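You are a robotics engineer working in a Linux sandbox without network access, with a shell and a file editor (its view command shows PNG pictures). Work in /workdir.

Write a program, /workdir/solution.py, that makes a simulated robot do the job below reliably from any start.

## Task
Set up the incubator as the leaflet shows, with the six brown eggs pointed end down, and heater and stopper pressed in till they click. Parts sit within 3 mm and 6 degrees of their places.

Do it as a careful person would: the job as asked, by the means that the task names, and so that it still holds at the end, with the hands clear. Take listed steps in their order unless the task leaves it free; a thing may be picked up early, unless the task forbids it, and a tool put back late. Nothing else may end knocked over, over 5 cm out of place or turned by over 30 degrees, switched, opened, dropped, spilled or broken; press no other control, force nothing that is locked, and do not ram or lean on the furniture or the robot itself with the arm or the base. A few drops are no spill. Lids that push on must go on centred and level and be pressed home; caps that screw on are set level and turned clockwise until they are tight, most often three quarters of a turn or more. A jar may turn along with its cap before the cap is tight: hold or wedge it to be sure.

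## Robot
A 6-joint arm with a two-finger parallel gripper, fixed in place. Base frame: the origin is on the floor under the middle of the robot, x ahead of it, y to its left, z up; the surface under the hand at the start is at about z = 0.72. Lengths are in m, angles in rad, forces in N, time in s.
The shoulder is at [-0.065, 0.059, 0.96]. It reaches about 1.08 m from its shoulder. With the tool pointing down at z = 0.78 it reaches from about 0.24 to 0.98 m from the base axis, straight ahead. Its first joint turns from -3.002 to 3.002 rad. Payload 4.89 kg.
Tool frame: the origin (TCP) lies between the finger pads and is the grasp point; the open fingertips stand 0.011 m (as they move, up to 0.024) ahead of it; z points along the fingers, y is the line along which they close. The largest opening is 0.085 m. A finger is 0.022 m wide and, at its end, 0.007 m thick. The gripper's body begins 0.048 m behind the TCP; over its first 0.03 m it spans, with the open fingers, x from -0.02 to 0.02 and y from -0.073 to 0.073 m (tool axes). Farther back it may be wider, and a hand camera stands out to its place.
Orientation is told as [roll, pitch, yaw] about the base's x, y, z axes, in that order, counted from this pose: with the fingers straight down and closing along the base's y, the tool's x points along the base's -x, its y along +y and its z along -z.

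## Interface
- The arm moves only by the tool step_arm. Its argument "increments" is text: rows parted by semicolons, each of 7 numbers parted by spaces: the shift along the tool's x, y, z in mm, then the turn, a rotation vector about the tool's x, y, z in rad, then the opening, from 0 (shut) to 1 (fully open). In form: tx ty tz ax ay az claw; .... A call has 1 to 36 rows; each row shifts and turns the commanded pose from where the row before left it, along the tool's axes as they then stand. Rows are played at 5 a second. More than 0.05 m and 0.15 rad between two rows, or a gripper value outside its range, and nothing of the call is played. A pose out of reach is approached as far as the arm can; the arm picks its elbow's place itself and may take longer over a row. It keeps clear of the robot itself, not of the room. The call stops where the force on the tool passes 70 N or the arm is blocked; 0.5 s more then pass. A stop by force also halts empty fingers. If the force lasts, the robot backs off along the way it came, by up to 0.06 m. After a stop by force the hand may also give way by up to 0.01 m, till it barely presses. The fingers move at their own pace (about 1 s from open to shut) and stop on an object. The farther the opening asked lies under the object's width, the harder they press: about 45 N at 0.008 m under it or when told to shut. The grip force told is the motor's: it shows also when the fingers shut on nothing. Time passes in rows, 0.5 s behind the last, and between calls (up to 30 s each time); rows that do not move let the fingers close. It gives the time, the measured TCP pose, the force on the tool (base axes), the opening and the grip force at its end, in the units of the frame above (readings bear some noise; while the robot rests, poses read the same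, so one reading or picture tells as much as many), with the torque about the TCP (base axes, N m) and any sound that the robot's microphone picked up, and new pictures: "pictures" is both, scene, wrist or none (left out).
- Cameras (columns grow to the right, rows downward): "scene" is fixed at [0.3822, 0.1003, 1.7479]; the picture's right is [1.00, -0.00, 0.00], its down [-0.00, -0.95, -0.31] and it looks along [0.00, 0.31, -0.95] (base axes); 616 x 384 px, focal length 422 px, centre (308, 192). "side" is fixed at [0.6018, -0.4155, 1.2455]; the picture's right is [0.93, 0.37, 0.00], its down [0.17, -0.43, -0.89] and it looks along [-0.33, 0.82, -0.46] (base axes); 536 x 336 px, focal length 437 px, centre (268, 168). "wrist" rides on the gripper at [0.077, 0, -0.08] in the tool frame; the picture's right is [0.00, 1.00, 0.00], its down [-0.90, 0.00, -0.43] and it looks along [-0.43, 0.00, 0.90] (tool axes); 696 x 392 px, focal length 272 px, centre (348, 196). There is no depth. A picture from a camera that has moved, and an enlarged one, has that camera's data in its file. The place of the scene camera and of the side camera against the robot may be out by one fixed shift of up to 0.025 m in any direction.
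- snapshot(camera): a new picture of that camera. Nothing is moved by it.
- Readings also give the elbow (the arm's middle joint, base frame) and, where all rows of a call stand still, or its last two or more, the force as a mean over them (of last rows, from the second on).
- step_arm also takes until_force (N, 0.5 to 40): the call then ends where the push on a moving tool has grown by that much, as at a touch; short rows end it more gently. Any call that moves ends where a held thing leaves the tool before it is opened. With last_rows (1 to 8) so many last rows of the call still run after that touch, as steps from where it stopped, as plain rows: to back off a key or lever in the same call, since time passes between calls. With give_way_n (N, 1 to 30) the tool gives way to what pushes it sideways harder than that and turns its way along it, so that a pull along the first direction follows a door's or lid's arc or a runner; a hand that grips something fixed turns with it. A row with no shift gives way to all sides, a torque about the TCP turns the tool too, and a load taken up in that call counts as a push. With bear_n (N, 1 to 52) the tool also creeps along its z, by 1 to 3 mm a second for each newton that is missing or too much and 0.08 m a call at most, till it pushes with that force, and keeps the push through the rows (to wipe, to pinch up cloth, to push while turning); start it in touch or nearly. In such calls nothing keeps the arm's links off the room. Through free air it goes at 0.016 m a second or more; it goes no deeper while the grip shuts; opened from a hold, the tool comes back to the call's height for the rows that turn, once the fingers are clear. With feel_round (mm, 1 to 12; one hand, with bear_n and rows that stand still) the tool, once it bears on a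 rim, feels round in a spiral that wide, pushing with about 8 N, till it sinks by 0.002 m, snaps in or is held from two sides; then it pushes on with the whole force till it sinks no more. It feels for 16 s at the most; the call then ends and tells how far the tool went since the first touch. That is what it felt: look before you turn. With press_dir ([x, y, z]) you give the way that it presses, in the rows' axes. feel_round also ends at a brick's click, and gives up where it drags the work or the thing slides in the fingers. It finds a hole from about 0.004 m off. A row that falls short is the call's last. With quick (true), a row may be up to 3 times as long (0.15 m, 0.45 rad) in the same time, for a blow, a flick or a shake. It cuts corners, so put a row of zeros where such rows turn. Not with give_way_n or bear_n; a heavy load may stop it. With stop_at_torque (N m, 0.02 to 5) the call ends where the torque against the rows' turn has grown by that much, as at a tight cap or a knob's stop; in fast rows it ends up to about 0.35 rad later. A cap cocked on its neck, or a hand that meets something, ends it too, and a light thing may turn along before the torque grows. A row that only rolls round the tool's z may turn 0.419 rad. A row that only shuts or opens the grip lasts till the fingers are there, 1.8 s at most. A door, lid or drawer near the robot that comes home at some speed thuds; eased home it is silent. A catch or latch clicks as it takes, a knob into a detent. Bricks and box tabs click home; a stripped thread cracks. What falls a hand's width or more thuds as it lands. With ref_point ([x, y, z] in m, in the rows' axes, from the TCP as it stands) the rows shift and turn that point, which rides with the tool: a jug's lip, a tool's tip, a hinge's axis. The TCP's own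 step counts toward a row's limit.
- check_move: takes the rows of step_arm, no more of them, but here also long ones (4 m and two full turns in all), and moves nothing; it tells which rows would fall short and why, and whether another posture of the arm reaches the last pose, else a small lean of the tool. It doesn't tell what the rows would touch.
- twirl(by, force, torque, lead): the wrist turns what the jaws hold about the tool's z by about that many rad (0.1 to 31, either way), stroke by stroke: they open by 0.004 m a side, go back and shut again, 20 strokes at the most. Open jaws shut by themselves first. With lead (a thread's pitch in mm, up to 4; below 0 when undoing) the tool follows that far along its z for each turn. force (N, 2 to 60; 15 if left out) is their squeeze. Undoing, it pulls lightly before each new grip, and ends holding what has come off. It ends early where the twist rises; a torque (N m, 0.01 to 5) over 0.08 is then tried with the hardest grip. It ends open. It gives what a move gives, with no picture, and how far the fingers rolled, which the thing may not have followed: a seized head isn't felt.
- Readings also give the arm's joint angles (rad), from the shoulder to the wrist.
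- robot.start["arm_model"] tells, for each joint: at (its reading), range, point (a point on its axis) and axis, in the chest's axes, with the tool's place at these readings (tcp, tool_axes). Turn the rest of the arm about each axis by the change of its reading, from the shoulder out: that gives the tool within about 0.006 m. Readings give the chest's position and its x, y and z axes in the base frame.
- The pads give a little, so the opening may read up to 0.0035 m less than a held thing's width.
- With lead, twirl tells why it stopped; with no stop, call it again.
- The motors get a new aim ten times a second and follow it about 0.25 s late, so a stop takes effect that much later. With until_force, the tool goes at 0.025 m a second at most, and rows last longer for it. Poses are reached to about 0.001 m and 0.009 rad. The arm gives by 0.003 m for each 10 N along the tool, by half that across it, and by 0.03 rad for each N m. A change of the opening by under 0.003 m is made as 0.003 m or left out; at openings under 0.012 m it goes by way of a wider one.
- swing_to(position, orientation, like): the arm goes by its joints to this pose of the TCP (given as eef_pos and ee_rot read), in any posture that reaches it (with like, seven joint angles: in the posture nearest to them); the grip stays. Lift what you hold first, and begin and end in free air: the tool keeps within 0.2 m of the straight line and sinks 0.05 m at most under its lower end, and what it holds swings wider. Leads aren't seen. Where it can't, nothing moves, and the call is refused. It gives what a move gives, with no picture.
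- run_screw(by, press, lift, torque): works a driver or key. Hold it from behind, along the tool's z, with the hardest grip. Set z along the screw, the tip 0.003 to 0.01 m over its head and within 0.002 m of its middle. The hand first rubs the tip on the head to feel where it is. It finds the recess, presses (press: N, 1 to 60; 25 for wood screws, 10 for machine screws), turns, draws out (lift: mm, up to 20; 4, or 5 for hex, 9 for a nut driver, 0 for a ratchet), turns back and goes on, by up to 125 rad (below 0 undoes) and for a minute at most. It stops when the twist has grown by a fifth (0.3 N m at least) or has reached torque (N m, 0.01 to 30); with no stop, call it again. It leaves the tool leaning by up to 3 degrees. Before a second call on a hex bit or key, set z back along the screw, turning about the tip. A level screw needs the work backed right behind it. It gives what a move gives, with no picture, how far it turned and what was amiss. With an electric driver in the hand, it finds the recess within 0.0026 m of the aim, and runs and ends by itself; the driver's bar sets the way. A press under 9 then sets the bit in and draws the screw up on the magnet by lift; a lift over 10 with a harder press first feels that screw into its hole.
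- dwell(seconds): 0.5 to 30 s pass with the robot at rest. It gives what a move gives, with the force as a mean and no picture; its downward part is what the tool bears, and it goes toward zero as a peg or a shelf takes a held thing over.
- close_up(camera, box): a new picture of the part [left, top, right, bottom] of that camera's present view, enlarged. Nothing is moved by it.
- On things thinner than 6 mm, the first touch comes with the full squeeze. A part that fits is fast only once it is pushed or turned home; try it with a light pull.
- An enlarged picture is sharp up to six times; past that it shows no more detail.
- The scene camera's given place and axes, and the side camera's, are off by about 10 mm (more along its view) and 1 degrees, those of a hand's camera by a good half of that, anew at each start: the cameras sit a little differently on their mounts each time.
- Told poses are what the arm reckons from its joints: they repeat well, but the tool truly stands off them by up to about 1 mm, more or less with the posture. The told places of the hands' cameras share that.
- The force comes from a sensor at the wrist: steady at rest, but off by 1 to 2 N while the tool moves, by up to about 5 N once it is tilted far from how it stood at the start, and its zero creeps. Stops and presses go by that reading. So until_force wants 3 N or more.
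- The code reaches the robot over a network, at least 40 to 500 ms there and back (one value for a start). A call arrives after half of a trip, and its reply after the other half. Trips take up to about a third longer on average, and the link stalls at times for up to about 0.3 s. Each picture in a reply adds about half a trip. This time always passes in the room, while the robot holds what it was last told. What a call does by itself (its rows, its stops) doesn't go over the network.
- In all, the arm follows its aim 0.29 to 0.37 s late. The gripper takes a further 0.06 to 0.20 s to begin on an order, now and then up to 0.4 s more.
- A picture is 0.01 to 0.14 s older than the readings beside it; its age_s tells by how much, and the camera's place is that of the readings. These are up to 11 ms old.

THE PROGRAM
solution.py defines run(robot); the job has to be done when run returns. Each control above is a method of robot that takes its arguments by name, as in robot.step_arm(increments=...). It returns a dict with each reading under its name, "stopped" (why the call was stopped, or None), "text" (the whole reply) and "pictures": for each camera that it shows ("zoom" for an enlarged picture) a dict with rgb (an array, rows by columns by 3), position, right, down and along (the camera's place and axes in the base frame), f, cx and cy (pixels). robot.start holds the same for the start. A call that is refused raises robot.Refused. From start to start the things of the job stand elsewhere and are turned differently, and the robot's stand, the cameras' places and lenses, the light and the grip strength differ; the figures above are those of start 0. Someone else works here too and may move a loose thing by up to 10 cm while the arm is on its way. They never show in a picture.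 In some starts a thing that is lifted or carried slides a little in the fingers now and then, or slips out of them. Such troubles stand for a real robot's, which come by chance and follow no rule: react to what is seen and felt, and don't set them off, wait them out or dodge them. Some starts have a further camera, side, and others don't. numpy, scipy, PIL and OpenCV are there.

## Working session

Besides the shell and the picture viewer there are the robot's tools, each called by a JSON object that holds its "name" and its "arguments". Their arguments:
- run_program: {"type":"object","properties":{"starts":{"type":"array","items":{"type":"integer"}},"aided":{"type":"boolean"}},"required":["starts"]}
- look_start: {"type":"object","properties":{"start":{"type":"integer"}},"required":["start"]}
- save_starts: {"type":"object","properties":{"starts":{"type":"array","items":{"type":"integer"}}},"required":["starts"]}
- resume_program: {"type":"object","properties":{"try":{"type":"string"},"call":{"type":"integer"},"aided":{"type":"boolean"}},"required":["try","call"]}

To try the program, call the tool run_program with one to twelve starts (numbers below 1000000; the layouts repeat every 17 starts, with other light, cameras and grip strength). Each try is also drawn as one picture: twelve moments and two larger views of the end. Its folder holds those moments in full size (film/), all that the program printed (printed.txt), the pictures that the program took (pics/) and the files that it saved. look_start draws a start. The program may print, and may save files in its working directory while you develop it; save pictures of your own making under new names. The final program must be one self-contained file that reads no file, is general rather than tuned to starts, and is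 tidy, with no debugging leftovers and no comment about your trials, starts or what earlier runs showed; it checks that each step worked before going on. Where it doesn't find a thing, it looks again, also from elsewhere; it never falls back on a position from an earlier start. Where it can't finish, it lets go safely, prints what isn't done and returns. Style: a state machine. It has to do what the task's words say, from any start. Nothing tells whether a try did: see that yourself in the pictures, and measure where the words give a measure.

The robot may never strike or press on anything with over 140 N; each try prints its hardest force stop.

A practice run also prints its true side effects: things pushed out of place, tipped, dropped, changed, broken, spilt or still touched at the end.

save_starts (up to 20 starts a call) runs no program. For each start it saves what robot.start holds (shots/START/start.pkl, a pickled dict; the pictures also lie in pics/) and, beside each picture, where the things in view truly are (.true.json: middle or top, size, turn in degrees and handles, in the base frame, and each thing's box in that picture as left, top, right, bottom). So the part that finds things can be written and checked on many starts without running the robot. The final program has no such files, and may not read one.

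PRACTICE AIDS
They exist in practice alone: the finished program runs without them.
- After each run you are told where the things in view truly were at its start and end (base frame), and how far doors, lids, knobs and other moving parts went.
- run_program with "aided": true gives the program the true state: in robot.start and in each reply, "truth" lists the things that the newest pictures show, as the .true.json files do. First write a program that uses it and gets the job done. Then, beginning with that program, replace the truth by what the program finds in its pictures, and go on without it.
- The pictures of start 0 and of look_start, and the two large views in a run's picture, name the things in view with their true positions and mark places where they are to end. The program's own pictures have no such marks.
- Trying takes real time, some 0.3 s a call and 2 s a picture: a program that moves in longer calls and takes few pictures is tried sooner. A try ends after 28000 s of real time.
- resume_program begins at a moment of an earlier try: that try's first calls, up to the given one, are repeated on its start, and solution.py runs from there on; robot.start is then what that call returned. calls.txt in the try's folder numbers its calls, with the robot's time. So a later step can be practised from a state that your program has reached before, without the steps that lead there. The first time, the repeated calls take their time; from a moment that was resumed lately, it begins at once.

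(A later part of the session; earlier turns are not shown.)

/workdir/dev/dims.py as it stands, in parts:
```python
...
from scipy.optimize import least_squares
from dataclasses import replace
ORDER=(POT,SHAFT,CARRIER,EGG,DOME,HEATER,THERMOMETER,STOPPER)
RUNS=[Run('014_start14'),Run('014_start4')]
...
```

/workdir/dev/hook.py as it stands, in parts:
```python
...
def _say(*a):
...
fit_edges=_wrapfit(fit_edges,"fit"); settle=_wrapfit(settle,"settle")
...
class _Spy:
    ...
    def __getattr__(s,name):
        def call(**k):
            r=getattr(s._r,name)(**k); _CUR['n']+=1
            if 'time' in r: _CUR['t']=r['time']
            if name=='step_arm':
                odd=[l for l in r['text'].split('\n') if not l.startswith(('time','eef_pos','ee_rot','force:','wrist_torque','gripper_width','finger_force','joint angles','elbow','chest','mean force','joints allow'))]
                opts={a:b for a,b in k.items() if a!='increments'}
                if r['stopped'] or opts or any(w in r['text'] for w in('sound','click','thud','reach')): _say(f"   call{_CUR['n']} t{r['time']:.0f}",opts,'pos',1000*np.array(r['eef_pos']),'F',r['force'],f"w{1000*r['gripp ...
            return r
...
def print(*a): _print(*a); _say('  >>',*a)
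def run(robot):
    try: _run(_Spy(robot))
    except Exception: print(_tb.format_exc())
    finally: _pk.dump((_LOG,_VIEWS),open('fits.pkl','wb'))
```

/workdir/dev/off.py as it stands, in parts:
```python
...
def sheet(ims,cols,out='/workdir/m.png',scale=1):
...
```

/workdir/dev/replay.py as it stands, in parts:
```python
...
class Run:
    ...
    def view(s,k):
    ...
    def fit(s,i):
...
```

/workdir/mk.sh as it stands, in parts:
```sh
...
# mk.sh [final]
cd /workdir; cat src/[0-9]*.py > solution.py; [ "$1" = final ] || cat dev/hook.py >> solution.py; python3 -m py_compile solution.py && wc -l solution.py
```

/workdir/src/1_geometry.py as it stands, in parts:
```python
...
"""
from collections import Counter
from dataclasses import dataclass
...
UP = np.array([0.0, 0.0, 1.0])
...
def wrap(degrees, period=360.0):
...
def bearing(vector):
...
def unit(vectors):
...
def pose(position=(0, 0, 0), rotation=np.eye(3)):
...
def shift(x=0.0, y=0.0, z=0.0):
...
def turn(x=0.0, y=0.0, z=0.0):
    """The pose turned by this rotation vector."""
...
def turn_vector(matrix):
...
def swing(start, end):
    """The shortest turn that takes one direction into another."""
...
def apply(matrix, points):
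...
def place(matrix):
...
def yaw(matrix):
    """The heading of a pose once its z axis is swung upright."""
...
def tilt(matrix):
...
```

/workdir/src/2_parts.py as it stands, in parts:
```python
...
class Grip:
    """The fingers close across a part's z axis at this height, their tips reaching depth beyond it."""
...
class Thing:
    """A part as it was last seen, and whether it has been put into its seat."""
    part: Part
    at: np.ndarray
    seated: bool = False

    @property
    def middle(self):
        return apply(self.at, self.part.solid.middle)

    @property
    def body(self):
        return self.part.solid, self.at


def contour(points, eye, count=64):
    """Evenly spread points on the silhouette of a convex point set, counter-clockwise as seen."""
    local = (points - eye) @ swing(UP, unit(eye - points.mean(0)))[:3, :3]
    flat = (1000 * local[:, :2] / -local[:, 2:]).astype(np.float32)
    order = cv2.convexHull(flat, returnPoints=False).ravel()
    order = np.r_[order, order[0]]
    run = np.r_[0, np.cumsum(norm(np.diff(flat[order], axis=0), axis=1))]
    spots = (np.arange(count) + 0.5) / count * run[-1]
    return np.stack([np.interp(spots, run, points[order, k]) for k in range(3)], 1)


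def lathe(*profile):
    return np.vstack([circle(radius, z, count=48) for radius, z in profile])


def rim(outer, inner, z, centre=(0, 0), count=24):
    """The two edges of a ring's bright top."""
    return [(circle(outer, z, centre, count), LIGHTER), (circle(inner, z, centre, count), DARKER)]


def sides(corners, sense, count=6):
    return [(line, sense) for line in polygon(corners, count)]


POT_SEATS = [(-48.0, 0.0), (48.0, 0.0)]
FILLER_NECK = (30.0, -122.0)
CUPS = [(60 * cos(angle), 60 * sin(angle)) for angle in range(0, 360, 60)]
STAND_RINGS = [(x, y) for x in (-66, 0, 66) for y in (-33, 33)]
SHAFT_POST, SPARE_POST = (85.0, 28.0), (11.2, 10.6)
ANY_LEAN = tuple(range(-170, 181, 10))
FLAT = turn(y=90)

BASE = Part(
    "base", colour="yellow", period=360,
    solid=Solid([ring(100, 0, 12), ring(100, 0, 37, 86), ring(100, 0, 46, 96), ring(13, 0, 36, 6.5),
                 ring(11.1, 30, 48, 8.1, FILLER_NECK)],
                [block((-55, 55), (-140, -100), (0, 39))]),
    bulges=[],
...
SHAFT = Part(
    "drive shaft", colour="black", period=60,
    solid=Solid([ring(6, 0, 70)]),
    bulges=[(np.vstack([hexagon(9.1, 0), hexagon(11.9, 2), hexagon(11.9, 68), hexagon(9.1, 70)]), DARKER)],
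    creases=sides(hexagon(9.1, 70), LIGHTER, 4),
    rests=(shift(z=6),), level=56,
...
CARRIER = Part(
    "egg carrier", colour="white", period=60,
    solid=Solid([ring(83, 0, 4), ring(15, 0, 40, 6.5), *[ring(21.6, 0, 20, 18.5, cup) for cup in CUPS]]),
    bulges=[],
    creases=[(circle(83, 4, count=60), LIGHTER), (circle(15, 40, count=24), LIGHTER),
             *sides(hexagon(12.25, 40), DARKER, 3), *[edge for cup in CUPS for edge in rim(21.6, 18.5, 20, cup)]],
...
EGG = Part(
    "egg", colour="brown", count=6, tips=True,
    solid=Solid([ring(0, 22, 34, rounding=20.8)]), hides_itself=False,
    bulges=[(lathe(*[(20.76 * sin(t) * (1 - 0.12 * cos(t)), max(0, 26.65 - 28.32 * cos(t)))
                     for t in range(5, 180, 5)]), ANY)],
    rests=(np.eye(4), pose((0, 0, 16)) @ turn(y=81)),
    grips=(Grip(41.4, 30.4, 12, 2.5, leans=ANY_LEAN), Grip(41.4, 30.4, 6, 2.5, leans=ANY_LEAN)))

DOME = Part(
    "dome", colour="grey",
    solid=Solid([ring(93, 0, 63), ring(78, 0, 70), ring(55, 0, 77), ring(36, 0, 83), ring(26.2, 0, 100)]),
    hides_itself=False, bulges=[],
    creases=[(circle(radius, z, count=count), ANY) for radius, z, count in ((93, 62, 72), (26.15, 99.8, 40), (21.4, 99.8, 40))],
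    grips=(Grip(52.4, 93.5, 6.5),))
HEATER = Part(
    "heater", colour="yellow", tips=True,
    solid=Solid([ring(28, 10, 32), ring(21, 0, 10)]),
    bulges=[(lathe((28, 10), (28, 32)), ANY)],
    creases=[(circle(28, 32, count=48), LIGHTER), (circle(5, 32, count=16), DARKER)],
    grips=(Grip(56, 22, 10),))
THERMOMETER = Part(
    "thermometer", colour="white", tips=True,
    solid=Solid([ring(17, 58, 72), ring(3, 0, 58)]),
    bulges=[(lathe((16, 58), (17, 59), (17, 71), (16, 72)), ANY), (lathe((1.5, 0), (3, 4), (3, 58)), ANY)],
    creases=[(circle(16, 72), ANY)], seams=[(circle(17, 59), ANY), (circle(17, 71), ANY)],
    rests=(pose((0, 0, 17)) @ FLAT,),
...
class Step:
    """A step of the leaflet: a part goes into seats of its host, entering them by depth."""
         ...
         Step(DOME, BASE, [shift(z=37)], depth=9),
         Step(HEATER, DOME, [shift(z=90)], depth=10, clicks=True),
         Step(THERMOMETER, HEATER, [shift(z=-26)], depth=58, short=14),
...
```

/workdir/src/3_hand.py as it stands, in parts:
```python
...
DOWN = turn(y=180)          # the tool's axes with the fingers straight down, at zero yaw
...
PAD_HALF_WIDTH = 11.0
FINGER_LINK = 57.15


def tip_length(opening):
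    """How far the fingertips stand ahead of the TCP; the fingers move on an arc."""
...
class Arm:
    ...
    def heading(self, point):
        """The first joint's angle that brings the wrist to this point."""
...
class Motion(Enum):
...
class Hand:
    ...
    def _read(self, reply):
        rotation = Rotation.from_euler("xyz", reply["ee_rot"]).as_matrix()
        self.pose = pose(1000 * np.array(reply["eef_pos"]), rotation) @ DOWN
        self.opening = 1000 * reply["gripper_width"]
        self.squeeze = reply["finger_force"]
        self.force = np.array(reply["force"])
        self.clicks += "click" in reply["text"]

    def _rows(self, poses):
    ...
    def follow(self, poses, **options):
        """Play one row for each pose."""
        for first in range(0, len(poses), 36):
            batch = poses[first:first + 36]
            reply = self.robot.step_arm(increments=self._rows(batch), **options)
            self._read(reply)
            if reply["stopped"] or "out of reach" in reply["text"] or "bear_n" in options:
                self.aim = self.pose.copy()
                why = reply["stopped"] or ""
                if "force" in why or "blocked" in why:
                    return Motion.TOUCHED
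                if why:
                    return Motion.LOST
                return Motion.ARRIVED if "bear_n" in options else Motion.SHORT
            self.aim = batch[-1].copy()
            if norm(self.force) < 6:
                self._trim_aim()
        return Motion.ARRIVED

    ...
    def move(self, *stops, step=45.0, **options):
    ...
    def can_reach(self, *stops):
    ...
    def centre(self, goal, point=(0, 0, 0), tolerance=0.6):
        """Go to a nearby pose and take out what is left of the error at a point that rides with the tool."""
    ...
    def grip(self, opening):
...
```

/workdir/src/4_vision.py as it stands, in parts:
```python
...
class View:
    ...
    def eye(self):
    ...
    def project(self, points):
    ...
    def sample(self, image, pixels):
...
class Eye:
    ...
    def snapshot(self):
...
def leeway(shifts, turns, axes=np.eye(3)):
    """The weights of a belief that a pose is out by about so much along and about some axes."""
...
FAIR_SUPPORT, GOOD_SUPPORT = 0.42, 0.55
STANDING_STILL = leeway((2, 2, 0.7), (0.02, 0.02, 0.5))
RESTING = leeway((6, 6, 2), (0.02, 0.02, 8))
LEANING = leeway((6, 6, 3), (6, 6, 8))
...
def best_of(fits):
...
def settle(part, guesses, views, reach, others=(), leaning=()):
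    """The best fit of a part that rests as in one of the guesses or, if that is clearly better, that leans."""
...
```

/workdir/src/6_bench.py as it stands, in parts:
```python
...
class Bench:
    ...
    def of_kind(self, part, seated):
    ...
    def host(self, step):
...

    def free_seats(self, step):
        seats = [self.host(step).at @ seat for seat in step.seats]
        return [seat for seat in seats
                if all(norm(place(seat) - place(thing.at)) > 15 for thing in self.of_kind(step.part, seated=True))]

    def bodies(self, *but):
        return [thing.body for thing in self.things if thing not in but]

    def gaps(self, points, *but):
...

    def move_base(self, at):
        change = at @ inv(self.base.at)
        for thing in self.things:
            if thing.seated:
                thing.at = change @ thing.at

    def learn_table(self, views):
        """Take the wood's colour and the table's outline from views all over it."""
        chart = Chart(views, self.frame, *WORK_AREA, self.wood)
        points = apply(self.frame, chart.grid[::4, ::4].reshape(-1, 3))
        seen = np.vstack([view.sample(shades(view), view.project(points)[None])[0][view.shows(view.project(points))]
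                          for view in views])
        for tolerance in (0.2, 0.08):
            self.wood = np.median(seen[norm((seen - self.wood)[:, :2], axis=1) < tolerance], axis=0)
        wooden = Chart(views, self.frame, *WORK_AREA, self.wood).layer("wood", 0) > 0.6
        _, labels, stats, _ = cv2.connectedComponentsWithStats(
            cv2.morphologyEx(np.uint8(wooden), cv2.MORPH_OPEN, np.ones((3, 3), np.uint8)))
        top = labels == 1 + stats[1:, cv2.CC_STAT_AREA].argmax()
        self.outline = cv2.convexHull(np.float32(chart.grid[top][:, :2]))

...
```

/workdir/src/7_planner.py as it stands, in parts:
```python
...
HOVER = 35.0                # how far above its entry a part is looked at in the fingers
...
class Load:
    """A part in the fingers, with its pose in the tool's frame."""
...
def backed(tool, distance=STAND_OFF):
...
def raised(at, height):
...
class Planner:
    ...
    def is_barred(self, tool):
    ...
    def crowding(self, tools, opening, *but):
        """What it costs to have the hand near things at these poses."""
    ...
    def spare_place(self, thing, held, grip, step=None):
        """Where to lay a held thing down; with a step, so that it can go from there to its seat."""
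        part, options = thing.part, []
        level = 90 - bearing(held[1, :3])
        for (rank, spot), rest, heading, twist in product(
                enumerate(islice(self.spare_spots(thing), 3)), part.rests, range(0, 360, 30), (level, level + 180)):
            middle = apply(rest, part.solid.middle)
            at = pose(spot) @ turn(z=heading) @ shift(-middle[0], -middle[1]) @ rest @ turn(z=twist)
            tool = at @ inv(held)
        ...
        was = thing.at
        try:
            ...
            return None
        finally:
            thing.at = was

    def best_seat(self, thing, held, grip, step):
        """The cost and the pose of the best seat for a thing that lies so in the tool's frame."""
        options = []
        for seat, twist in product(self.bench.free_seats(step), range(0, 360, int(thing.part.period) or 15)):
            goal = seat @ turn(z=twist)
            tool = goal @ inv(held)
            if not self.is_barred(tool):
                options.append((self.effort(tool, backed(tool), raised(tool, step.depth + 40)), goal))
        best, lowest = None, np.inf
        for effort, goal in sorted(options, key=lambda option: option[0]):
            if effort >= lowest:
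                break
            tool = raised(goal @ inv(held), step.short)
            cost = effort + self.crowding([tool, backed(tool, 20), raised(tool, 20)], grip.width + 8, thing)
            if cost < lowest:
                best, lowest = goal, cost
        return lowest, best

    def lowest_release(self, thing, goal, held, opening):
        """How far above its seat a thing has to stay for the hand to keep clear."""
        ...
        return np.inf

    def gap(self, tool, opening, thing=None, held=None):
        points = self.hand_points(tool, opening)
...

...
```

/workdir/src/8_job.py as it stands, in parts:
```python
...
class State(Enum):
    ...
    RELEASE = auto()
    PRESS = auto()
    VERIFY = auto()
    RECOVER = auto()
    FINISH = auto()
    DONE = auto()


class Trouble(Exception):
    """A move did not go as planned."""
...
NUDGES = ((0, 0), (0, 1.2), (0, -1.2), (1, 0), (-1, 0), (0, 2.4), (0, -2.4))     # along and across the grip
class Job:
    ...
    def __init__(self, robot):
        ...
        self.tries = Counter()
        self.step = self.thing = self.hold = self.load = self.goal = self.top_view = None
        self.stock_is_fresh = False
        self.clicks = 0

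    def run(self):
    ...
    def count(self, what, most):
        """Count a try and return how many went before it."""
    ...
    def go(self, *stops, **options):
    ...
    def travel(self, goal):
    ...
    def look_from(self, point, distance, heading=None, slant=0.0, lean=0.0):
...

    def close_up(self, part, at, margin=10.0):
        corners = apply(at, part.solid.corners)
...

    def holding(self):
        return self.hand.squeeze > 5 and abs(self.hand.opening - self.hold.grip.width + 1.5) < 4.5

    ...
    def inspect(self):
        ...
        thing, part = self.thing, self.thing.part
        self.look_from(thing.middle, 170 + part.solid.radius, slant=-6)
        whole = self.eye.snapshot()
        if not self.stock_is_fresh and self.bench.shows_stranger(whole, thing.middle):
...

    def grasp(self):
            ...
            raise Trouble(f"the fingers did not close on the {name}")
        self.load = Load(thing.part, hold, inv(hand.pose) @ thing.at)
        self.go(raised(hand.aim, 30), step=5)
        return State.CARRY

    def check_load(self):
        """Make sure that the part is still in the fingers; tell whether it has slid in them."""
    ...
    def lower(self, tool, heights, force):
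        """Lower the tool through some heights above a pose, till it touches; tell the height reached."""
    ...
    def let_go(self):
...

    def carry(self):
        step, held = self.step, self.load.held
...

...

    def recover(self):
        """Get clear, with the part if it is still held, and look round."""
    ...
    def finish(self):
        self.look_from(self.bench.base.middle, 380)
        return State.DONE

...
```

View /workdir/runs/017_start15/film.png

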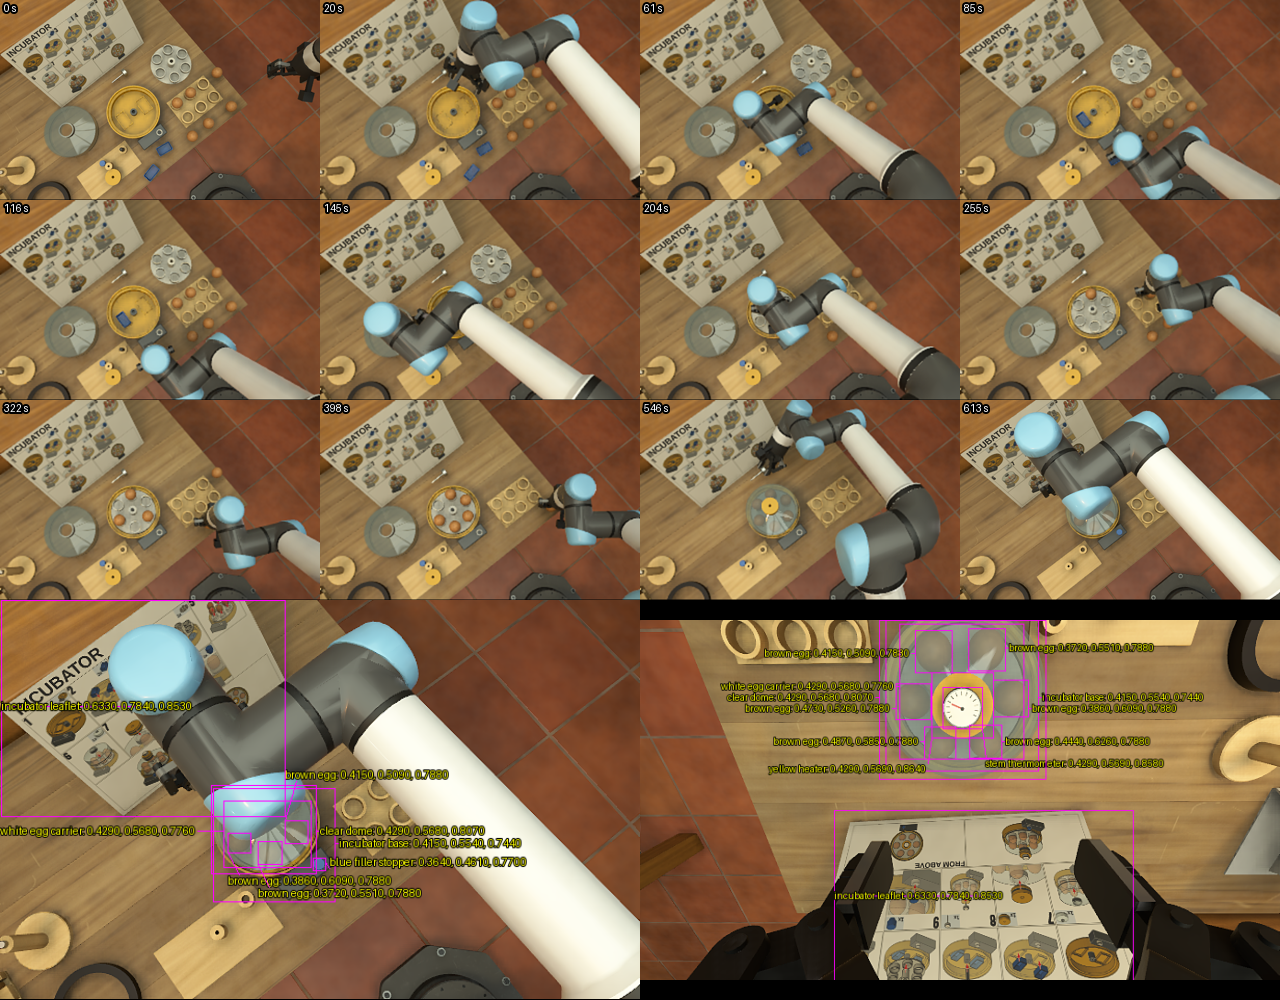

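```bash
cd /workdir && sed -n '91,93p' runs/017_start15/log.txt | cut -c1-200; python3 dev/replay.py 017_start15 175 225; cp solution.py /tmp/keep.py; cat > solution.py <<'E'
import numpy as np
def show(tag,r):
    t=[l for l in r['text'].split('\n') if not l.startswith(('time','eef_pos','ee_rot','force:','wrist_torque','gripper_width','finger_force','joint','elbow','chest'))]
    print(tag,r['time'],np.round(1000*np.array(r['eef_pos']),1),r['force'],r['gripper_width'],'|'.join(t)[:500], [k for k in r if k not in ('time','eef_pos','ee_rot','force','wrist_torque','gripper_width','finger_force','text','pictures','stopped')])
def run(robot):
    c=14/85
    Z=lambda n:';'.join([f'0 0 0 0 0 0 {c}']*n)
    show('start',robot.start)
    show('rest',robot.step_arm(increments=Z(2)))
    show('press15',robot.step_arm(increments=Z(8),bear_n=15))
    show('press30',robot.step_arm(increments=Z(8),bear_n=30))
    show('press',robot.step_arm(increments=Z(12),bear_n=50))
    show('rest',robot.step_arm(increments=Z(2)))
    show('rest',robot.step_arm(increments=Z(2)))
    for i in range(7): show('pull',robot.step_arm(increments=f'0 0 -3 0 0 0 {c}'))
E
```

```text
RELEASE call146 t238 egg w40.8/6 
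VERIFY call148 t242 egg w49.3/0 
   fit#175 egg sup 0.96 seen 0.87 at [489.53 583.82 784.88] moved [ 2.62  0.82 -3.51] tilt 0.1 turned [-0.    0.   -7.74]
```

View /workdir/m.png

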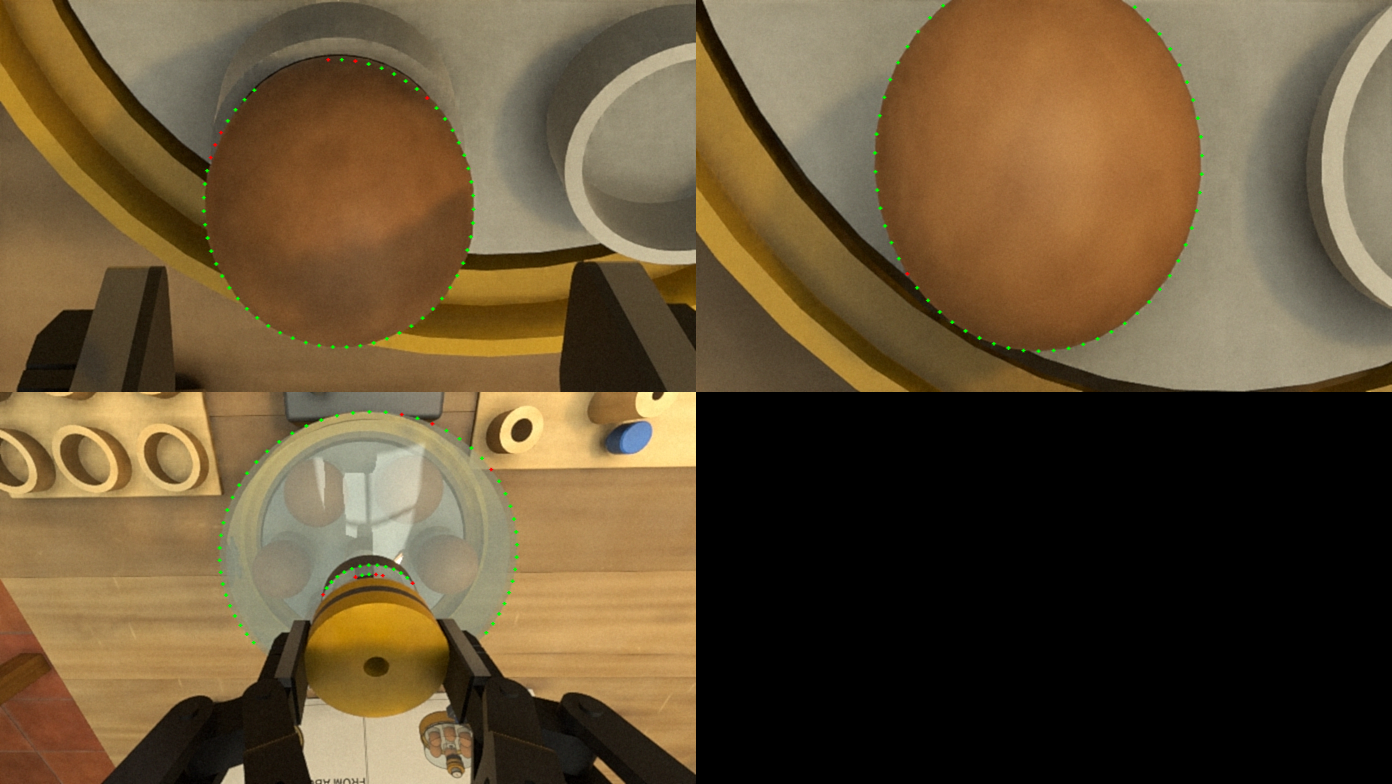

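{"name": "resume_program", "arguments": {"try": "017_start15", "call": 381}}

```text
start 15: the program ran to its end; ended at 617 s after 13 calls; force stops 0; side effects: hatch tub is still touched; hatch stopper is still touched; picture: runs/018_start15/film.png
truly, at the start (base frame, m): incubator base middle [0.415, 0.554, 0.744], turned -45.0 degrees; blue water pot middle [0.217, 0.47, 0.73], turned -122.0 degrees; blue water pot middle [0.308, 0.434, 0.73], turned 37.0 degrees; stem thermometer middle [0.562, 0.649, 0.737], turned 48.0 degrees; brown egg middle [0.368, 0.337, 0.747], turned -22.0 degrees; brown egg middle [0.484, 0.408, 0.755], turned -45.0 degrees; clear dome middle [0.325, 0.783, 0.77], turned -45.0 degrees; brown egg middle [0.531, 0.361, 0.755], turned -45.0 degrees; brown egg middle [0.499, 0.201, 0.747], turned 166.0 degrees; white egg carrier middle [0.648, 0.45, 0.74], turned -40.0 degrees; brown egg middle [0.628, 0.266, 0.747], turned 6.0 degrees; black drive shaft middle [0.285, 0.586, 0.761], turned -45.0 degrees; brown egg middle [0.424, 0.281, 0.747], turned -84.0 degrees; yellow heater middle [0.185, 0.605, 0.742], turned -121.0 degrees; blue filler stopper middle [0.227, 0.653, 0.736], turned 20.0 degrees; wooden egg stand middle [0.508, 0.338, 0.732], turned -45.0 degrees
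truly, at the end (base frame, m): incubator base middle [0.415, 0.554, 0.744], turned -45.0 degrees; blue water pot middle [0.395, 0.602, 0.742], turned -45.0 degrees; blue water pot middle [0.463, 0.534, 0.742], turned -45.0 degrees; stem thermometer middle [0.428, 0.567, 0.858], turned 138.0 degrees; brown egg middle [0.386, 0.609, 0.788], turned -5.0 degrees; brown egg middle [0.487, 0.585, 0.788], turned -8.0 degrees; clear dome middle [0.428, 0.568, 0.807], turned -60.0 degrees; brown egg middle [0.415, 0.51, 0.788], turned -26.0 degrees; brown egg middle [0.444, 0.626, 0.788], turned 144.0 degrees; white egg carrier middle [0.429, 0.568, 0.776], turned -44.0 degrees; brown egg middle [0.372, 0.551, 0.788], turned 111.0 degrees; black drive shaft middle [0.429, 0.568, 0.771], turned -44.0 degrees; brown egg middle [0.473, 0.526, 0.788], turned -50.0 degrees; yellow heater middle [0.427, 0.567, 0.864], turned -143.0 degrees; blue filler stopper middle [0.364, 0.46, 0.771], turned -12.0 degrees; wooden egg stand middle [0.508, 0.338, 0.732], turned -45.0 degrees
 axes', 'stopped in row 14', 'arm_model']
rest 599.5 [364.3 460.1 794.5] [-0.8, 0.9, 2.3] 0.0218 mean force: [-1.03, 0.92, 1.93] ['mean force', 'joint angles', 'elbow', "joints allow a turn about the tool's z of", 'chest position', 'chest axes']
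press15 601.8 [363.8 460.1 793.3] [-4.6, -1.7, 14.8] 0.0218 mean force: [-4.05, -1.19, 13.15]|heard: snap ['mean force', 'joint angles', 'elbow', "joints allow a turn about the tool's z of", 'chest position', 'chest axes', 'heard']
press30 604.3 [363.8 460.1 793.2] [-7.7, -4.1, 29.4] 0.0218 mean force: [-7.47, -4.16, 28.25] ['mean force', 'joint angles', 'elbow', "joints allow a turn about the tool's z of", 'chest position', 'chest axes']
press 607.5 [363.6 459.9 790.1] [-11.1, -7.7, 49.3] 0.0218 mean force: [-10.95, -7.45, 47.29]|heard: pop ['mean force', 'joint angles', 'elbow', "joints allow a turn about the tool's z of", 'chest position', 'chest axes', 'heard']
rest 608.7 [363.6 459.9 790.1] [-11.1, -7.6, 49.4] 0.0218 mean force: [-11.13, -7.67, 49.5] ['mean force', 'joint angles', 'elbow', "joints allow a turn about the tool's z of", 'chest position', 'chest axes']
rest 609.9 [363.6 459.9 790.1] [-10.8, -7.6, 49.2] 0.0218 mean force: [-11.06, -7.67, 49.55] ['mean force', 'joint angles', 'elbow', "joints allow a turn about the tool's z of", 'chest position', 'chest axes']
pull 610.9 [363.5 459.9 790.1] [-8.4, -6.6, 41.2] 0.0218 heard: snap ['joint angles', 'elbow', "joints allow a turn about the tool's z of", 'chest position', 'chest axes', 'heard']
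pull 611.9 [363.6 460.  790.1] [-8.8, -5.6, 36.5] 0.0218  ['joint angles', 'elbow', "joints allow a turn about the tool's z of", 'chest position', 'chest axes']
pull 613.0 [363.6 460.  790.1] [-7.6, -4.3, 29.0] 0.0218  ['joint angles', 'elbow', "joints allow a turn about the tool's z of", 'chest position', 'chest axes']
pull 614.0 [364.6 460.4 790.9] [-4.8, -1.6, 23.3] 0.0218  ['joint angles', 'elbow', "joints allow a turn about the tool's z of", 'chest position', 'chest axes']
pull 615.0 [364.8 460.8 791.6] [-2.4, 2.4, 16.4] 0.0218  ['joint angles', 'elbow', "joints allow a turn about the tool's z of", 'chest position', 'chest axes']
pull 616.1 [364.8 460.8 791.7] [-1.5, 3.3, 8.3] 0.0218  ['joint angles', 'elbow', "joints allow a turn about the tool's z of", 'chest position', 'chest axes']
pull 617.1 [364.7 460.3 791.9] [-0.3, 3.3, 1.5] 0.0218 heard: pop ['joint angles', 'elbow', "joints allow a turn about the tool's z of", 'chest position', 'chest axes', 'heard']
```

```bash
cd /workdir && cp /tmp/keep.py solution.py; sed -n '80,112p' runs/017_start15/log.txt | cut -c1-150; cat > /tmp/t.py <<'E'
exec(open('dev/replay.py').read())
r=Run('017_start15'); f=r.fit(175)
for v in f.views: print(unit(apply(f.at,(0,0,28))-v.eye), norm(apply(f.at,(0,0,28))-v.eye))
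g=f.guess[0]
for vs in (f.views,f.views[:1],f.views[1:]):
  for b in (RESTING,LEANING,leeway((.3,.3,.3),(10,10,1))):
    x=fit_edges(EGG,g,vs,b,5,f.others); x=fit_edges(EGG,x.at,vs,b,2,f.others); print(len(vs),round(x.support,2),apply(x.at,(0,0,28))-apply(g,(0,0,28)),turn_vector(swing(UP,x.at[:3,2])))
E
python3 /tmp/t.py
```

```text
INSPECT call128 t210 egg w85.3/0 
   fit#170 egg sup 1.00 seen 0.78 at [484.84 407.58 755.97] moved [ 0.47  0.   -0.53] tilt 0.0 turned [ 0.   -0.   -0.05]
GRASP call131 t213 egg w85.3/0 lean0 o55 g41.4/12
   fit#171 egg sup 1.00 seen 0.88 at [484.49 407.84 755.6 ] moved [-0.35  0.26 -0.37] tilt 0.0 turned [-0.    0.   -1.93]
   fit#172 egg sup 1.00 seen 1.00 at [483.99 408.06 755.75] moved [-0.5   0.23  0.15] tilt 0.0 turned [-0.    0.   -1.61]
   call135 t222 {'until_force': 5} pos [484.2 406.9 768. ] F [0.1, 0.5, 0.7] w55.1/0 
CARRY call139 t228 egg w40.8/6 
INSERT call141 t231 egg w40.8/6 
   load#173 [0.98 [0.   0.63 0.25] -0.0] [0.96 [-0.63  0.7   0.73] 1.3] slide 0.7
   fit#174 egg carrier sup 0.91 seen 0.63 at [429.07 567.   776.12] moved [ 0.01 -0.07 -0.29] tilt 0.1 turned [0.   0.   0.02]
   call146 t238 {'until_force': 7} pos [487.6 583.9 799.3] F [-0.1, 1.6, 0.6] w40.8/6 
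RELEASE call146 t238 egg w40.8/6 
VERIFY call148 t242 egg w49.3/0 
   fit#175 egg sup 0.96 seen 0.87 at [489.53 583.82 784.88] moved [ 2.62  0.82 -3.51] tilt 0.1 turned [-0.    0.   -7.74]
  >> egg sits [ 2.3  1.5 -3.5] off, tilt 0.0 yaw -7.7, support 0.96
  >> the egg sits badly
CHOOSE call151 t244 egg w85.3/0 
INSPECT call151 t244 egg w85.3/0 
   fit#176 egg sup 1.00 seen 0.73 at [531.   361.57 756.4 ] moved [-0.09  0.96  1.08] tilt 0.0 turned [-0.   -0.    0.51]
GRASP call154 t247 egg w85.3/0 lean0 o55 g41.4/12
   fit#177 egg sup 1.00 seen 0.87 at [530.85 361.51 755.89] moved [-0.14 -0.06 -0.52] tilt 0.0 turned [-0.    0.   -1.14]
   fit#178 egg sup 1.00 seen 1.00 at [530.71 361.46 755.75] moved [-0.14 -0.05 -0.14] tilt 0.0 turned [-0.   0.   0.5]
   call158 t255 {'until_force': 5} pos [531.4 361.6 768.7] F [-0.1, 1.1, 2.1] w55.1/0 
CARRY call161 t260 egg w41.1/11 
INSERT call163 t263 egg w40.8/10 
   load#179 [0.98 [0.   0.32 0.75] -0.0] [0.98 [-1.16  0.36  1.71] 2.5] slide 0.8
   fit#180 egg carrier sup 0.31 seen 0.36 at [431.28 570.27 777.44] moved [2.22 3.21 1.04] tilt 0.1 turned [ 0.    0.   -0.41]
   fit#181 base sup 0.86 seen 0.39 at [414.89 553.72 743.57] moved [-0.17  0.3   0.15] tilt 0.1 turned [ 0.   -0.   -0.07]
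   call169 t271 {'until_force': 7} pos [415.1 509.6 800.3] F [-0.6, 0.6, 0.8] w40.8/10 
RELEASE call169 t271 egg w40.8/10 
VERIFY call171 t275 egg w50.0/0 
   fit#182 egg sup 0.99 seen 0.87 at [415.28 508.12 787.16] moved [ 1.37 -0.91 -1.37] tilt 0.1 turned [ 0.    0.   -0.74]
  >> egg sits [ 1.6 -0.5 -1.4] off, tilt 0.0 yaw -0.7, support 0.99
[ 0.29  0.37 -0.88] 159.03542252435187
[-0.06 -0.07 -1.  ] 197.77800277323269
2 0.96 [ 2.62  0.82 -3.51] [-0.12 -0.    0.  ]
2 0.98 [ 2.39  0.75 -4.04] [-1.99  4.34  0.  ]
2 0.89 [ 1.98  0.22 -1.77] [-3.51  0.79  0.  ]
1 0.84 [ 1.95  0.03 -2.23] [-0.12 -0.01  0.  ]
1 1.0 [ 2.29  0.93 -3.93] [-1.04  4.68  0.  ]
1 0.69 [ 0.71 -0.47 -0.23] [3.4  0.47 0.  ]
1 0.94 [ 2.8   0.86 -2.29] [-0.12 -0.03  0.  ]
1 1.0 [ 2.63  0.57 -4.19] [-2.95  0.98  0.  ]
1 0.72 [ 0.61  0.13 -0.06] [-10.99  23.6    0.  ]
```

```bash
cd /workdir && cat >> src/5_search.py <<'E'


def needle_bearing(view, dial):
    """The heading of the needle on a thermometer that stands at this pose."""
    spots = np.stack(np.meshgrid(*[np.arange(-11, 11.1, 0.2)] * 2, [72.0]), -1).reshape(-1, 3)
    spots = apply(dial, spots[norm(spots[:, :2], axis=1) < 11])
    green = view.sample(view.smooth, view.project(spots)[None])[0, :, 1]
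    dark = spots[green < 0.7 * np.median(green), :2] - apply(dial, 72 * UP)[:2]
    if len(dark) < 30:
        return None
    line = np.linalg.svd(dark - dark.mean(0), full_matrices=False)[2][0]
    return bearing(line * np.sign(line @ dark.mean(0)))
E
cat > /tmp/t.py <<'E'
exec(open('dev/replay.py').read())
r=Run('017_start15')
for i,l in enumerate(r.log):
    if l['part']=='thermometer' and l['state']=='verify':
        f=r.fit(i); print(i,[needle_bearing(v,f.at) for v in f.views]); sheet([v.rgb for v in f.views],2,scale=.7)
E
python3 /tmp/t.py; ls runs/017_start15/pics | head -3; ls runs/ | head -12
```

```text
232 [np.float64(47.66674510749951), np.float64(-63.226103627680416)]
000_scene.json
000_scene.png
000_side.json
002_start0
004_start0
005_start0
006_start9
007_start0
008_start0
010_start6
011_start0
011_start1
011_start2
011_start3
011_start4
```

View /workdir/m.png

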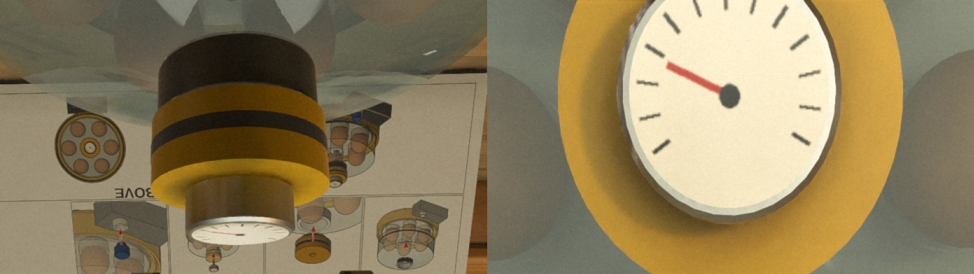

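```bash
cd /workdir && python3 - <<'E'
s=open('src/2_parts.py').read()
s=s.replace('''    """A part as it was last seen, and whether it has been put into its seat."""
    part: Part
    at: np.ndarray
    seated: bool = False
''','''    """A part as it was last seen and, once it is seated, the thing that it sits in."""
    part: Part
    at: np.ndarray
    seated: bool = False
    host: "Thing" = None
''')
s=s.replace("SHAFT_POST, SPARE_POST =","NEEDLE_BEARING = 158.0      # of the thermometer's needle in the leaflet, from the base's x axis\nSHAFT_POST, SPARE_POST =")
s=s.replace("Grip(41.4, 30.4, 12, 2.5, leans=ANY_LEAN), Grip(41.4, 30.4, 6, 2.5, leans=ANY_LEAN)","Grip(41.6, 30, 12, 3.5, leans=ANY_LEAN), Grip(41.6, 30, 6, 3.5, leans=ANY_LEAN)")
s=s.replace("Step(HEATER, DOME, [shift(z=90)], depth=10, clicks=True)","Step(HEATER, DOME, [shift(z=90)], depth=10, short=1, clicks=True)")
open('src/2_parts.py','w').write(s)

s=open('src/3_hand.py').read()
s=s.replace("        self.clicks = 0\n","        self.sounds = []\n")
s=s.replace('''        self.clicks += "click" in reply["text"]''','''        self.sounds += re.findall("snap|click|pop|thud", str(reply.get("heard", "")))''')
s=s.replace('''            if reply["stopped"] or "out of reach" in reply["text"] or "bear_n" in options:
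                self.aim = self.pose.copy()
                why = reply["stopped"] or ""
                if "force" in why or "blocked" in why:
                    return Motion.TOUCHED
                if why:
                    return Motion.LOST
                return Motion.ARRIVED if "bear_n" in options else Motion.SHORT
''','''            if reply["stopped"] or "out of reach" in reply["text"]:
                self.aim = self.pose.copy()
                why = reply["stopped"] or ""
                return Motion.TOUCHED if "force" in why or "blocked" in why else Motion.LOST if why else Motion.SHORT
''')
s+='''
    def bear(self, force):
        """Push along the tool with this force, and keep the push."""
        self._read(self.robot.step_arm(increments=self._rows([self.aim] * 8), bear_n=force))
        self.aim = self.pose @ shift(z=GIVE * np.dot(self.force, -self.pose[:3, 2]))
'''
s=s.replace("FINGER_LINK = 57.15\n","FINGER_LINK = 57.15\nGIVE = 0.3                  # how far the arm gives along the tool for each newton\n")
open('src/3_hand.py','w').write(s)
s=open('src/1_geometry.py').read()
s=s.replace("from collections import Counter","import re\nfrom collections import Counter")
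open('src/1_geometry.py','w').write(s)

s=open('src/6_bench.py').read()
old=s[s.index("    def move_base("):s.index("    def learn_table(")]
s=s.replace(old,'''    def carry_along(self, host, at):
        """Give a thing a new pose, along with all that sits in it."""
        change, host.at = at @ inv(host.at), at
        for thing in self.things:
            if thing.host is host:
                self.carry_along(thing, change @ thing.at)

    def track(self, thing, view, *but):
        """Bring a seated thing's pose up to date; tell whether the view shows that it has gone."""
        belief, reach = (ROCKING, 6) if thing.part is CARRIER else (STANDING_STILL, 4)
        others = self.bodies(thing, *but)
        fit = fit_edges(thing.part, thing.at, [view], belief, reach, others)
        fit = best_of([fit, fit_edges(thing.part, fit.at, [view], belief, reach / 2, others)])
        if fit.seen > 0.2 and fit.support > GOOD_SUPPORT:
            self.carry_along(thing, fit.at)
        return fit.seen > 0.25 and fit.support < 0.35

''')
old=s[s.index("    def free_seats("):s.index("    def bodies(")]
s=s.replace(old,'''    def free_seats(self, step):
        """The free seats, in the host's frame, that keep the host best in balance."""
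        taken = [apply(inv(self.host(step).at), place(thing.at)) for thing in self.of_kind(step.part, seated=True)]
        free = [seat for seat in step.seats if all(norm(place(seat) - spot) > 15 for spot in taken)]
        imbalances = [norm(sum(taken, place(seat))[:2]) for seat in free]
        return [seat for seat, imbalance in zip(free, imbalances) if imbalance < min(imbalances) + 20]

''')
open('src/6_bench.py','w').write(s)
s=open('src/4_vision.py').read()
s=s.replace("STANDING_STILL = leeway((2, 2, 0.7), (0.02, 0.02, 0.5))","STANDING_STILL = leeway((2, 2, 0.2), (0.02, 0.02, 0.5))\nROCKING = leeway((2, 2, 0.2), (1.5, 1.5, 1.5))")
open('src/4_vision.py','w').write(s)

s=open('src/7_planner.py').read()
old=s[s.index("    def best_seat("):s.index("    def lowest_release(")]
s=s.replace(old,'''    def best_seat(self, thing, held, grip, step):
        """The cost of the best seat for a thing that lies so in the tool's frame, and that seat in its host."""
        options = []
        for seat, twist in product(self.bench.free_seats(step), range(0, 360, int(thing.part.period) or 15)):
            tool = self.bench.host(step).at @ seat @ turn(z=twist) @ inv(held)
            if not self.is_barred(tool):
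                effort = self.effort(tool, backed(tool), raised(tool, step.depth + HOVER))
                options.append((effort, seat @ turn(z=twist), raised(tool, step.short)))
        best, lowest = None, np.inf
        for effort, seat, tool in sorted(options, key=lambda option: option[0]):
            if effort >= lowest:
                break
            cost = effort + self.crowding([tool, backed(tool, 20), raised(tool, 20)], grip.width + 8, thing)
            if cost < lowest:
                best, lowest = seat, cost
        return lowest, best

''')
s=s.replace('''    def gap(self, tool''','''    def from_above(self, point, opening, thing):
        """The best upright pose of the tool with its fingertips at a point on a thing."""
        tools = [pose(point + tip_length(opening) * UP) @ turn(z=heading) @ DOWN for heading in range(0, 360, 15)]
        return min(tools, key=lambda tool: self.effort(tool) + self.crowding([tool], opening, thing))

    def gap(self, tool''')
open('src/7_planner.py','w').write(s)

s=open('src/8_job.py').read()
s=s.replace("    PRESS = auto()\n    VERIFY = auto()\n","    VERIFY = auto()\n    PRESS = auto()\n    TURN_DIAL = auto()\n")
s=s.replace("self.load = self.goal = self.top_view","self.load = self.seat = self.top_view").replace("        self.clicks = 0\n","")
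s=s.replace("self.look_from(thing.middle, 170 + part.solid.radius, slant=-6)\n        whole","self.look_down_on(thing)\n        whole")
s=s.replace('''    def close_up(self, part''','''    def look_down_on(self, thing):
        distance = 170 + thing.part.solid.radius
        self.look_from(thing.middle, distance, slant=np.degrees(thing.part.solid.radius / distance) - 7)

    def close_up(self, part''')
old=s[s.index("    def carry(self):"):s.index("    def recover(self):")]
s=s.replace(old,'''    @property
    def goal(self):
        return self.bench.host(self.step).at @ self.seat

    def carry(self):
        """Choose a seat and take the part over it."""
        step, held = self.step, self.load.held
        _, self.seat = self.planner.best_seat(self.thing, held, self.hold.grip, step)
        if self.seat is None:
            return State.SET_ASIDE
        tool = self.goal @ inv(held)
        if not self.hand.can_reach(raised(tool, step.depth + HOVER), tool):
            self.planner.barred.append(tool)
            return State.CARRY
        self.travel(raised(tool, step.depth + HOVER))
        return State.INSERT

    def track_host(self):
        """Look where the base and the part's host stand as seen from here."""
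        view = self.eye.snapshot()
        if self.load:
            view.hand.append((self.thing.part.solid, self.hand.pose @ self.load.held))
        if self.bench.track(self.bench.base, view, self.thing):
            raise Trouble("the base is not where it was")
        if self.step.host not in (BASE, SHAFT):
            self.bench.track(self.bench.host(self.step), view, self.thing)

    def insert(self):
        """Line the part up with its seat by sight and lower it in by touch."""
        step, hand, load = self.step, self.hand, self.load
        if self.check_load():
            self.count("slides", 60)
            return State.CARRY
        if load.insertions == len(NUDGES):
            print(f"the {step.part.name} does not go in")
            return State.SET_ASIDE
        self.track_host()
        goal = pose(apply(turn(z=bearing(hand.pose[:3, 1])), (*NUDGES[load.insertions], 0))) @ self.goal
        load.insertions += 1
        tool = goal @ inv(load.held)
        stop = self.planner.lowest_release(self.thing, goal, load.held, self.hold.grip.width + 8)
        hand.centre(raised(tool, step.depth + 4), place(load.held))
        end = stop or -1.0
        heights = [*np.arange(step.depth + 3, max(end, step.depth - 4), -1.0), *np.arange(step.depth - 4, end + 3, -3.0)]
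        height = self.lower(tool, heights + list(np.arange(heights[-1] - 1, end - 0.1, -1.0)), 7)
        if height < stop + 2.5 + step.clicks:
            return State.RELEASE
        self.go(raised(tool, step.depth + 8), raised(tool, step.depth + HOVER), step=6)
        return State.INSERT

    def release(self):
        self.let_go()
        return State.VERIFY

    def verify(self):
        """See from two places that the part sits in its seat."""
        thing, part, step = self.thing, self.thing.part, self.step
        views = [self.close_up(part, self.goal)]
        self.look_down_on(thing)
        self.track_host()
        self.top_view = self.close_up(part, self.goal)
        fit = settle(part, [self.goal], views + [self.top_view], 5, self.bench.bodies(thing), [thing.at])
        if fit.support < GOOD_SUPPORT:
            print(f"the {part.name} is not to be seen in its seat")
            return State.SURVEY
        thing.at = fit.at
        error = inv(self.goal) @ fit.at
        off = norm(apply(error, part.solid.middle) - part.solid.middle)
        print(f"{part.name} sits {place(error).round(1)} off, tilt {tilt(error):.1f} yaw {yaw(error):.1f}, support {fit.support:.2f}")
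        if off > 2.7 + step.clicks or tilt(error) > 5 or (part.period and abs(yaw(error)) > 5.5):
            print(f"the {part.name} sits badly")
            return State.CHOOSE
        if step.clicks and not self.has_clicked():
            return State.PRESS
        thing.seated, thing.host, self.planner.barred = True, self.bench.host(step), []
        return State.TURN_DIAL if part is THERMOMETER else State.CHOOSE

    def has_clicked(self):
        """Whether the part in work was heard to snap in, and not to pop out again."""
        return [sound for sound in self.hand.sounds if sound != "thud"][-1:] in (["snap"], ["click"])

    def press(self):
        """Press the part down with the shut fingertips, harder and harder, till it clicks."""
        hand, thing = self.hand, self.thing
        self.count(f"presses on the {thing.part.name}", 5)
        tool = self.planner.from_above(apply(thing.at, thing.part.solid.corners[:, 2].max() * UP), 0, thing)
        hand.grip(0)
        self.travel(raised(tool, 10))
        hand.centre(raised(tool, 5))
        self.lower(tool, np.arange(4, -5, -1.0), 4)
        for force in (12, 20, 28, 36, 44, 52):
            hand.bear(force)
            if self.has_clicked():
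                break
        self.go(raised(tool, 5), step=3)
        self.go(backed(tool))
        return State.VERIFY

    def turn_dial(self):
        """Turn the thermometer in its hole till its dial stands as in the leaflet."""
        hand, thing = self.hand, self.thing
        needle = needle_bearing(self.top_view, thing.at)
        angle = 0.0 if needle is None else wrap(yaw(self.bench.base.at) + NEEDLE_BEARING - needle)
        if abs(angle) < 3 or self.count("turns of the dial", 99) > 3:
            return State.CHOOSE
        width, point = thing.part.grips[0].width, apply(thing.at, 61 * UP)
        first, last = (pose(point + tip_length(width) * UP) @ turn(z=hand.arm.heading(point) + twist) @ DOWN
                       for twist in (-angle / 2, angle / 2))
        hand.asked = width + 12
        self.travel(backed(first, 25))
        if hand.move(first, step=3.5, until_force=5) is not Motion.ARRIVED:
            raise Trouble("the fingers met something at the thermometer")
        hand.centre(first)
        hand.grip(width - 3)
        self.go(pose(place(hand.aim) - place(first)) @ last)
        hand.grip(width + 12)
        self.go(backed(hand.aim), step=8)
        thing.seated, thing.host = False, None
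        return State.VERIFY

''')
s=s.replace("        self.load = Load(thing.part, hold, inv(hand.pose) @ thing.at)\n","        self.load, hand.sounds = Load(thing.part, hold, inv(hand.pose) @ thing.at), []\n")
s=s.replace("return self.hand.squeeze > 5 and abs(self.hand.opening - self.hold.grip.width + 1.5) < 4.5","return self.hand.squeeze > 2 and abs(self.hand.opening - self.hold.grip.width + 1) < 4")
s=s.replace("        self.look_from(self.bench.base.middle, 380)\n        return State.DONE","        self.look_from(self.bench.base.middle, 380, slant=20)\n        self.eye.snapshot()\n        return State.DONE")
open('src/8_job.py','w').write(s)

s=open('dev/hook.py').read()
s=s.replace("('sound','click','thud','reach')","('heard','reach')")
s=s.replace("            if 'time' in r: _CUR['t']=r['time']\n","""            if 'time' in r: _CUR['t']=r['time']
            if r.get('truth'): _CUR['truth']=r['truth']
            if name!='step_arm' and r.get('heard'): _say('   heard',name,r['heard'])
""")
s=s.replace("    finally: _pk.dump","""    finally:
        if _CUR['truth']: print('TRUTH',[(t['name'].split()[-1],t.get('tilt')) for t in _CUR['truth']])
        _pk.dump""")
open('dev/hook.py','w').write(s)
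E
./mk.sh
```

```text
1806 solution.py
```

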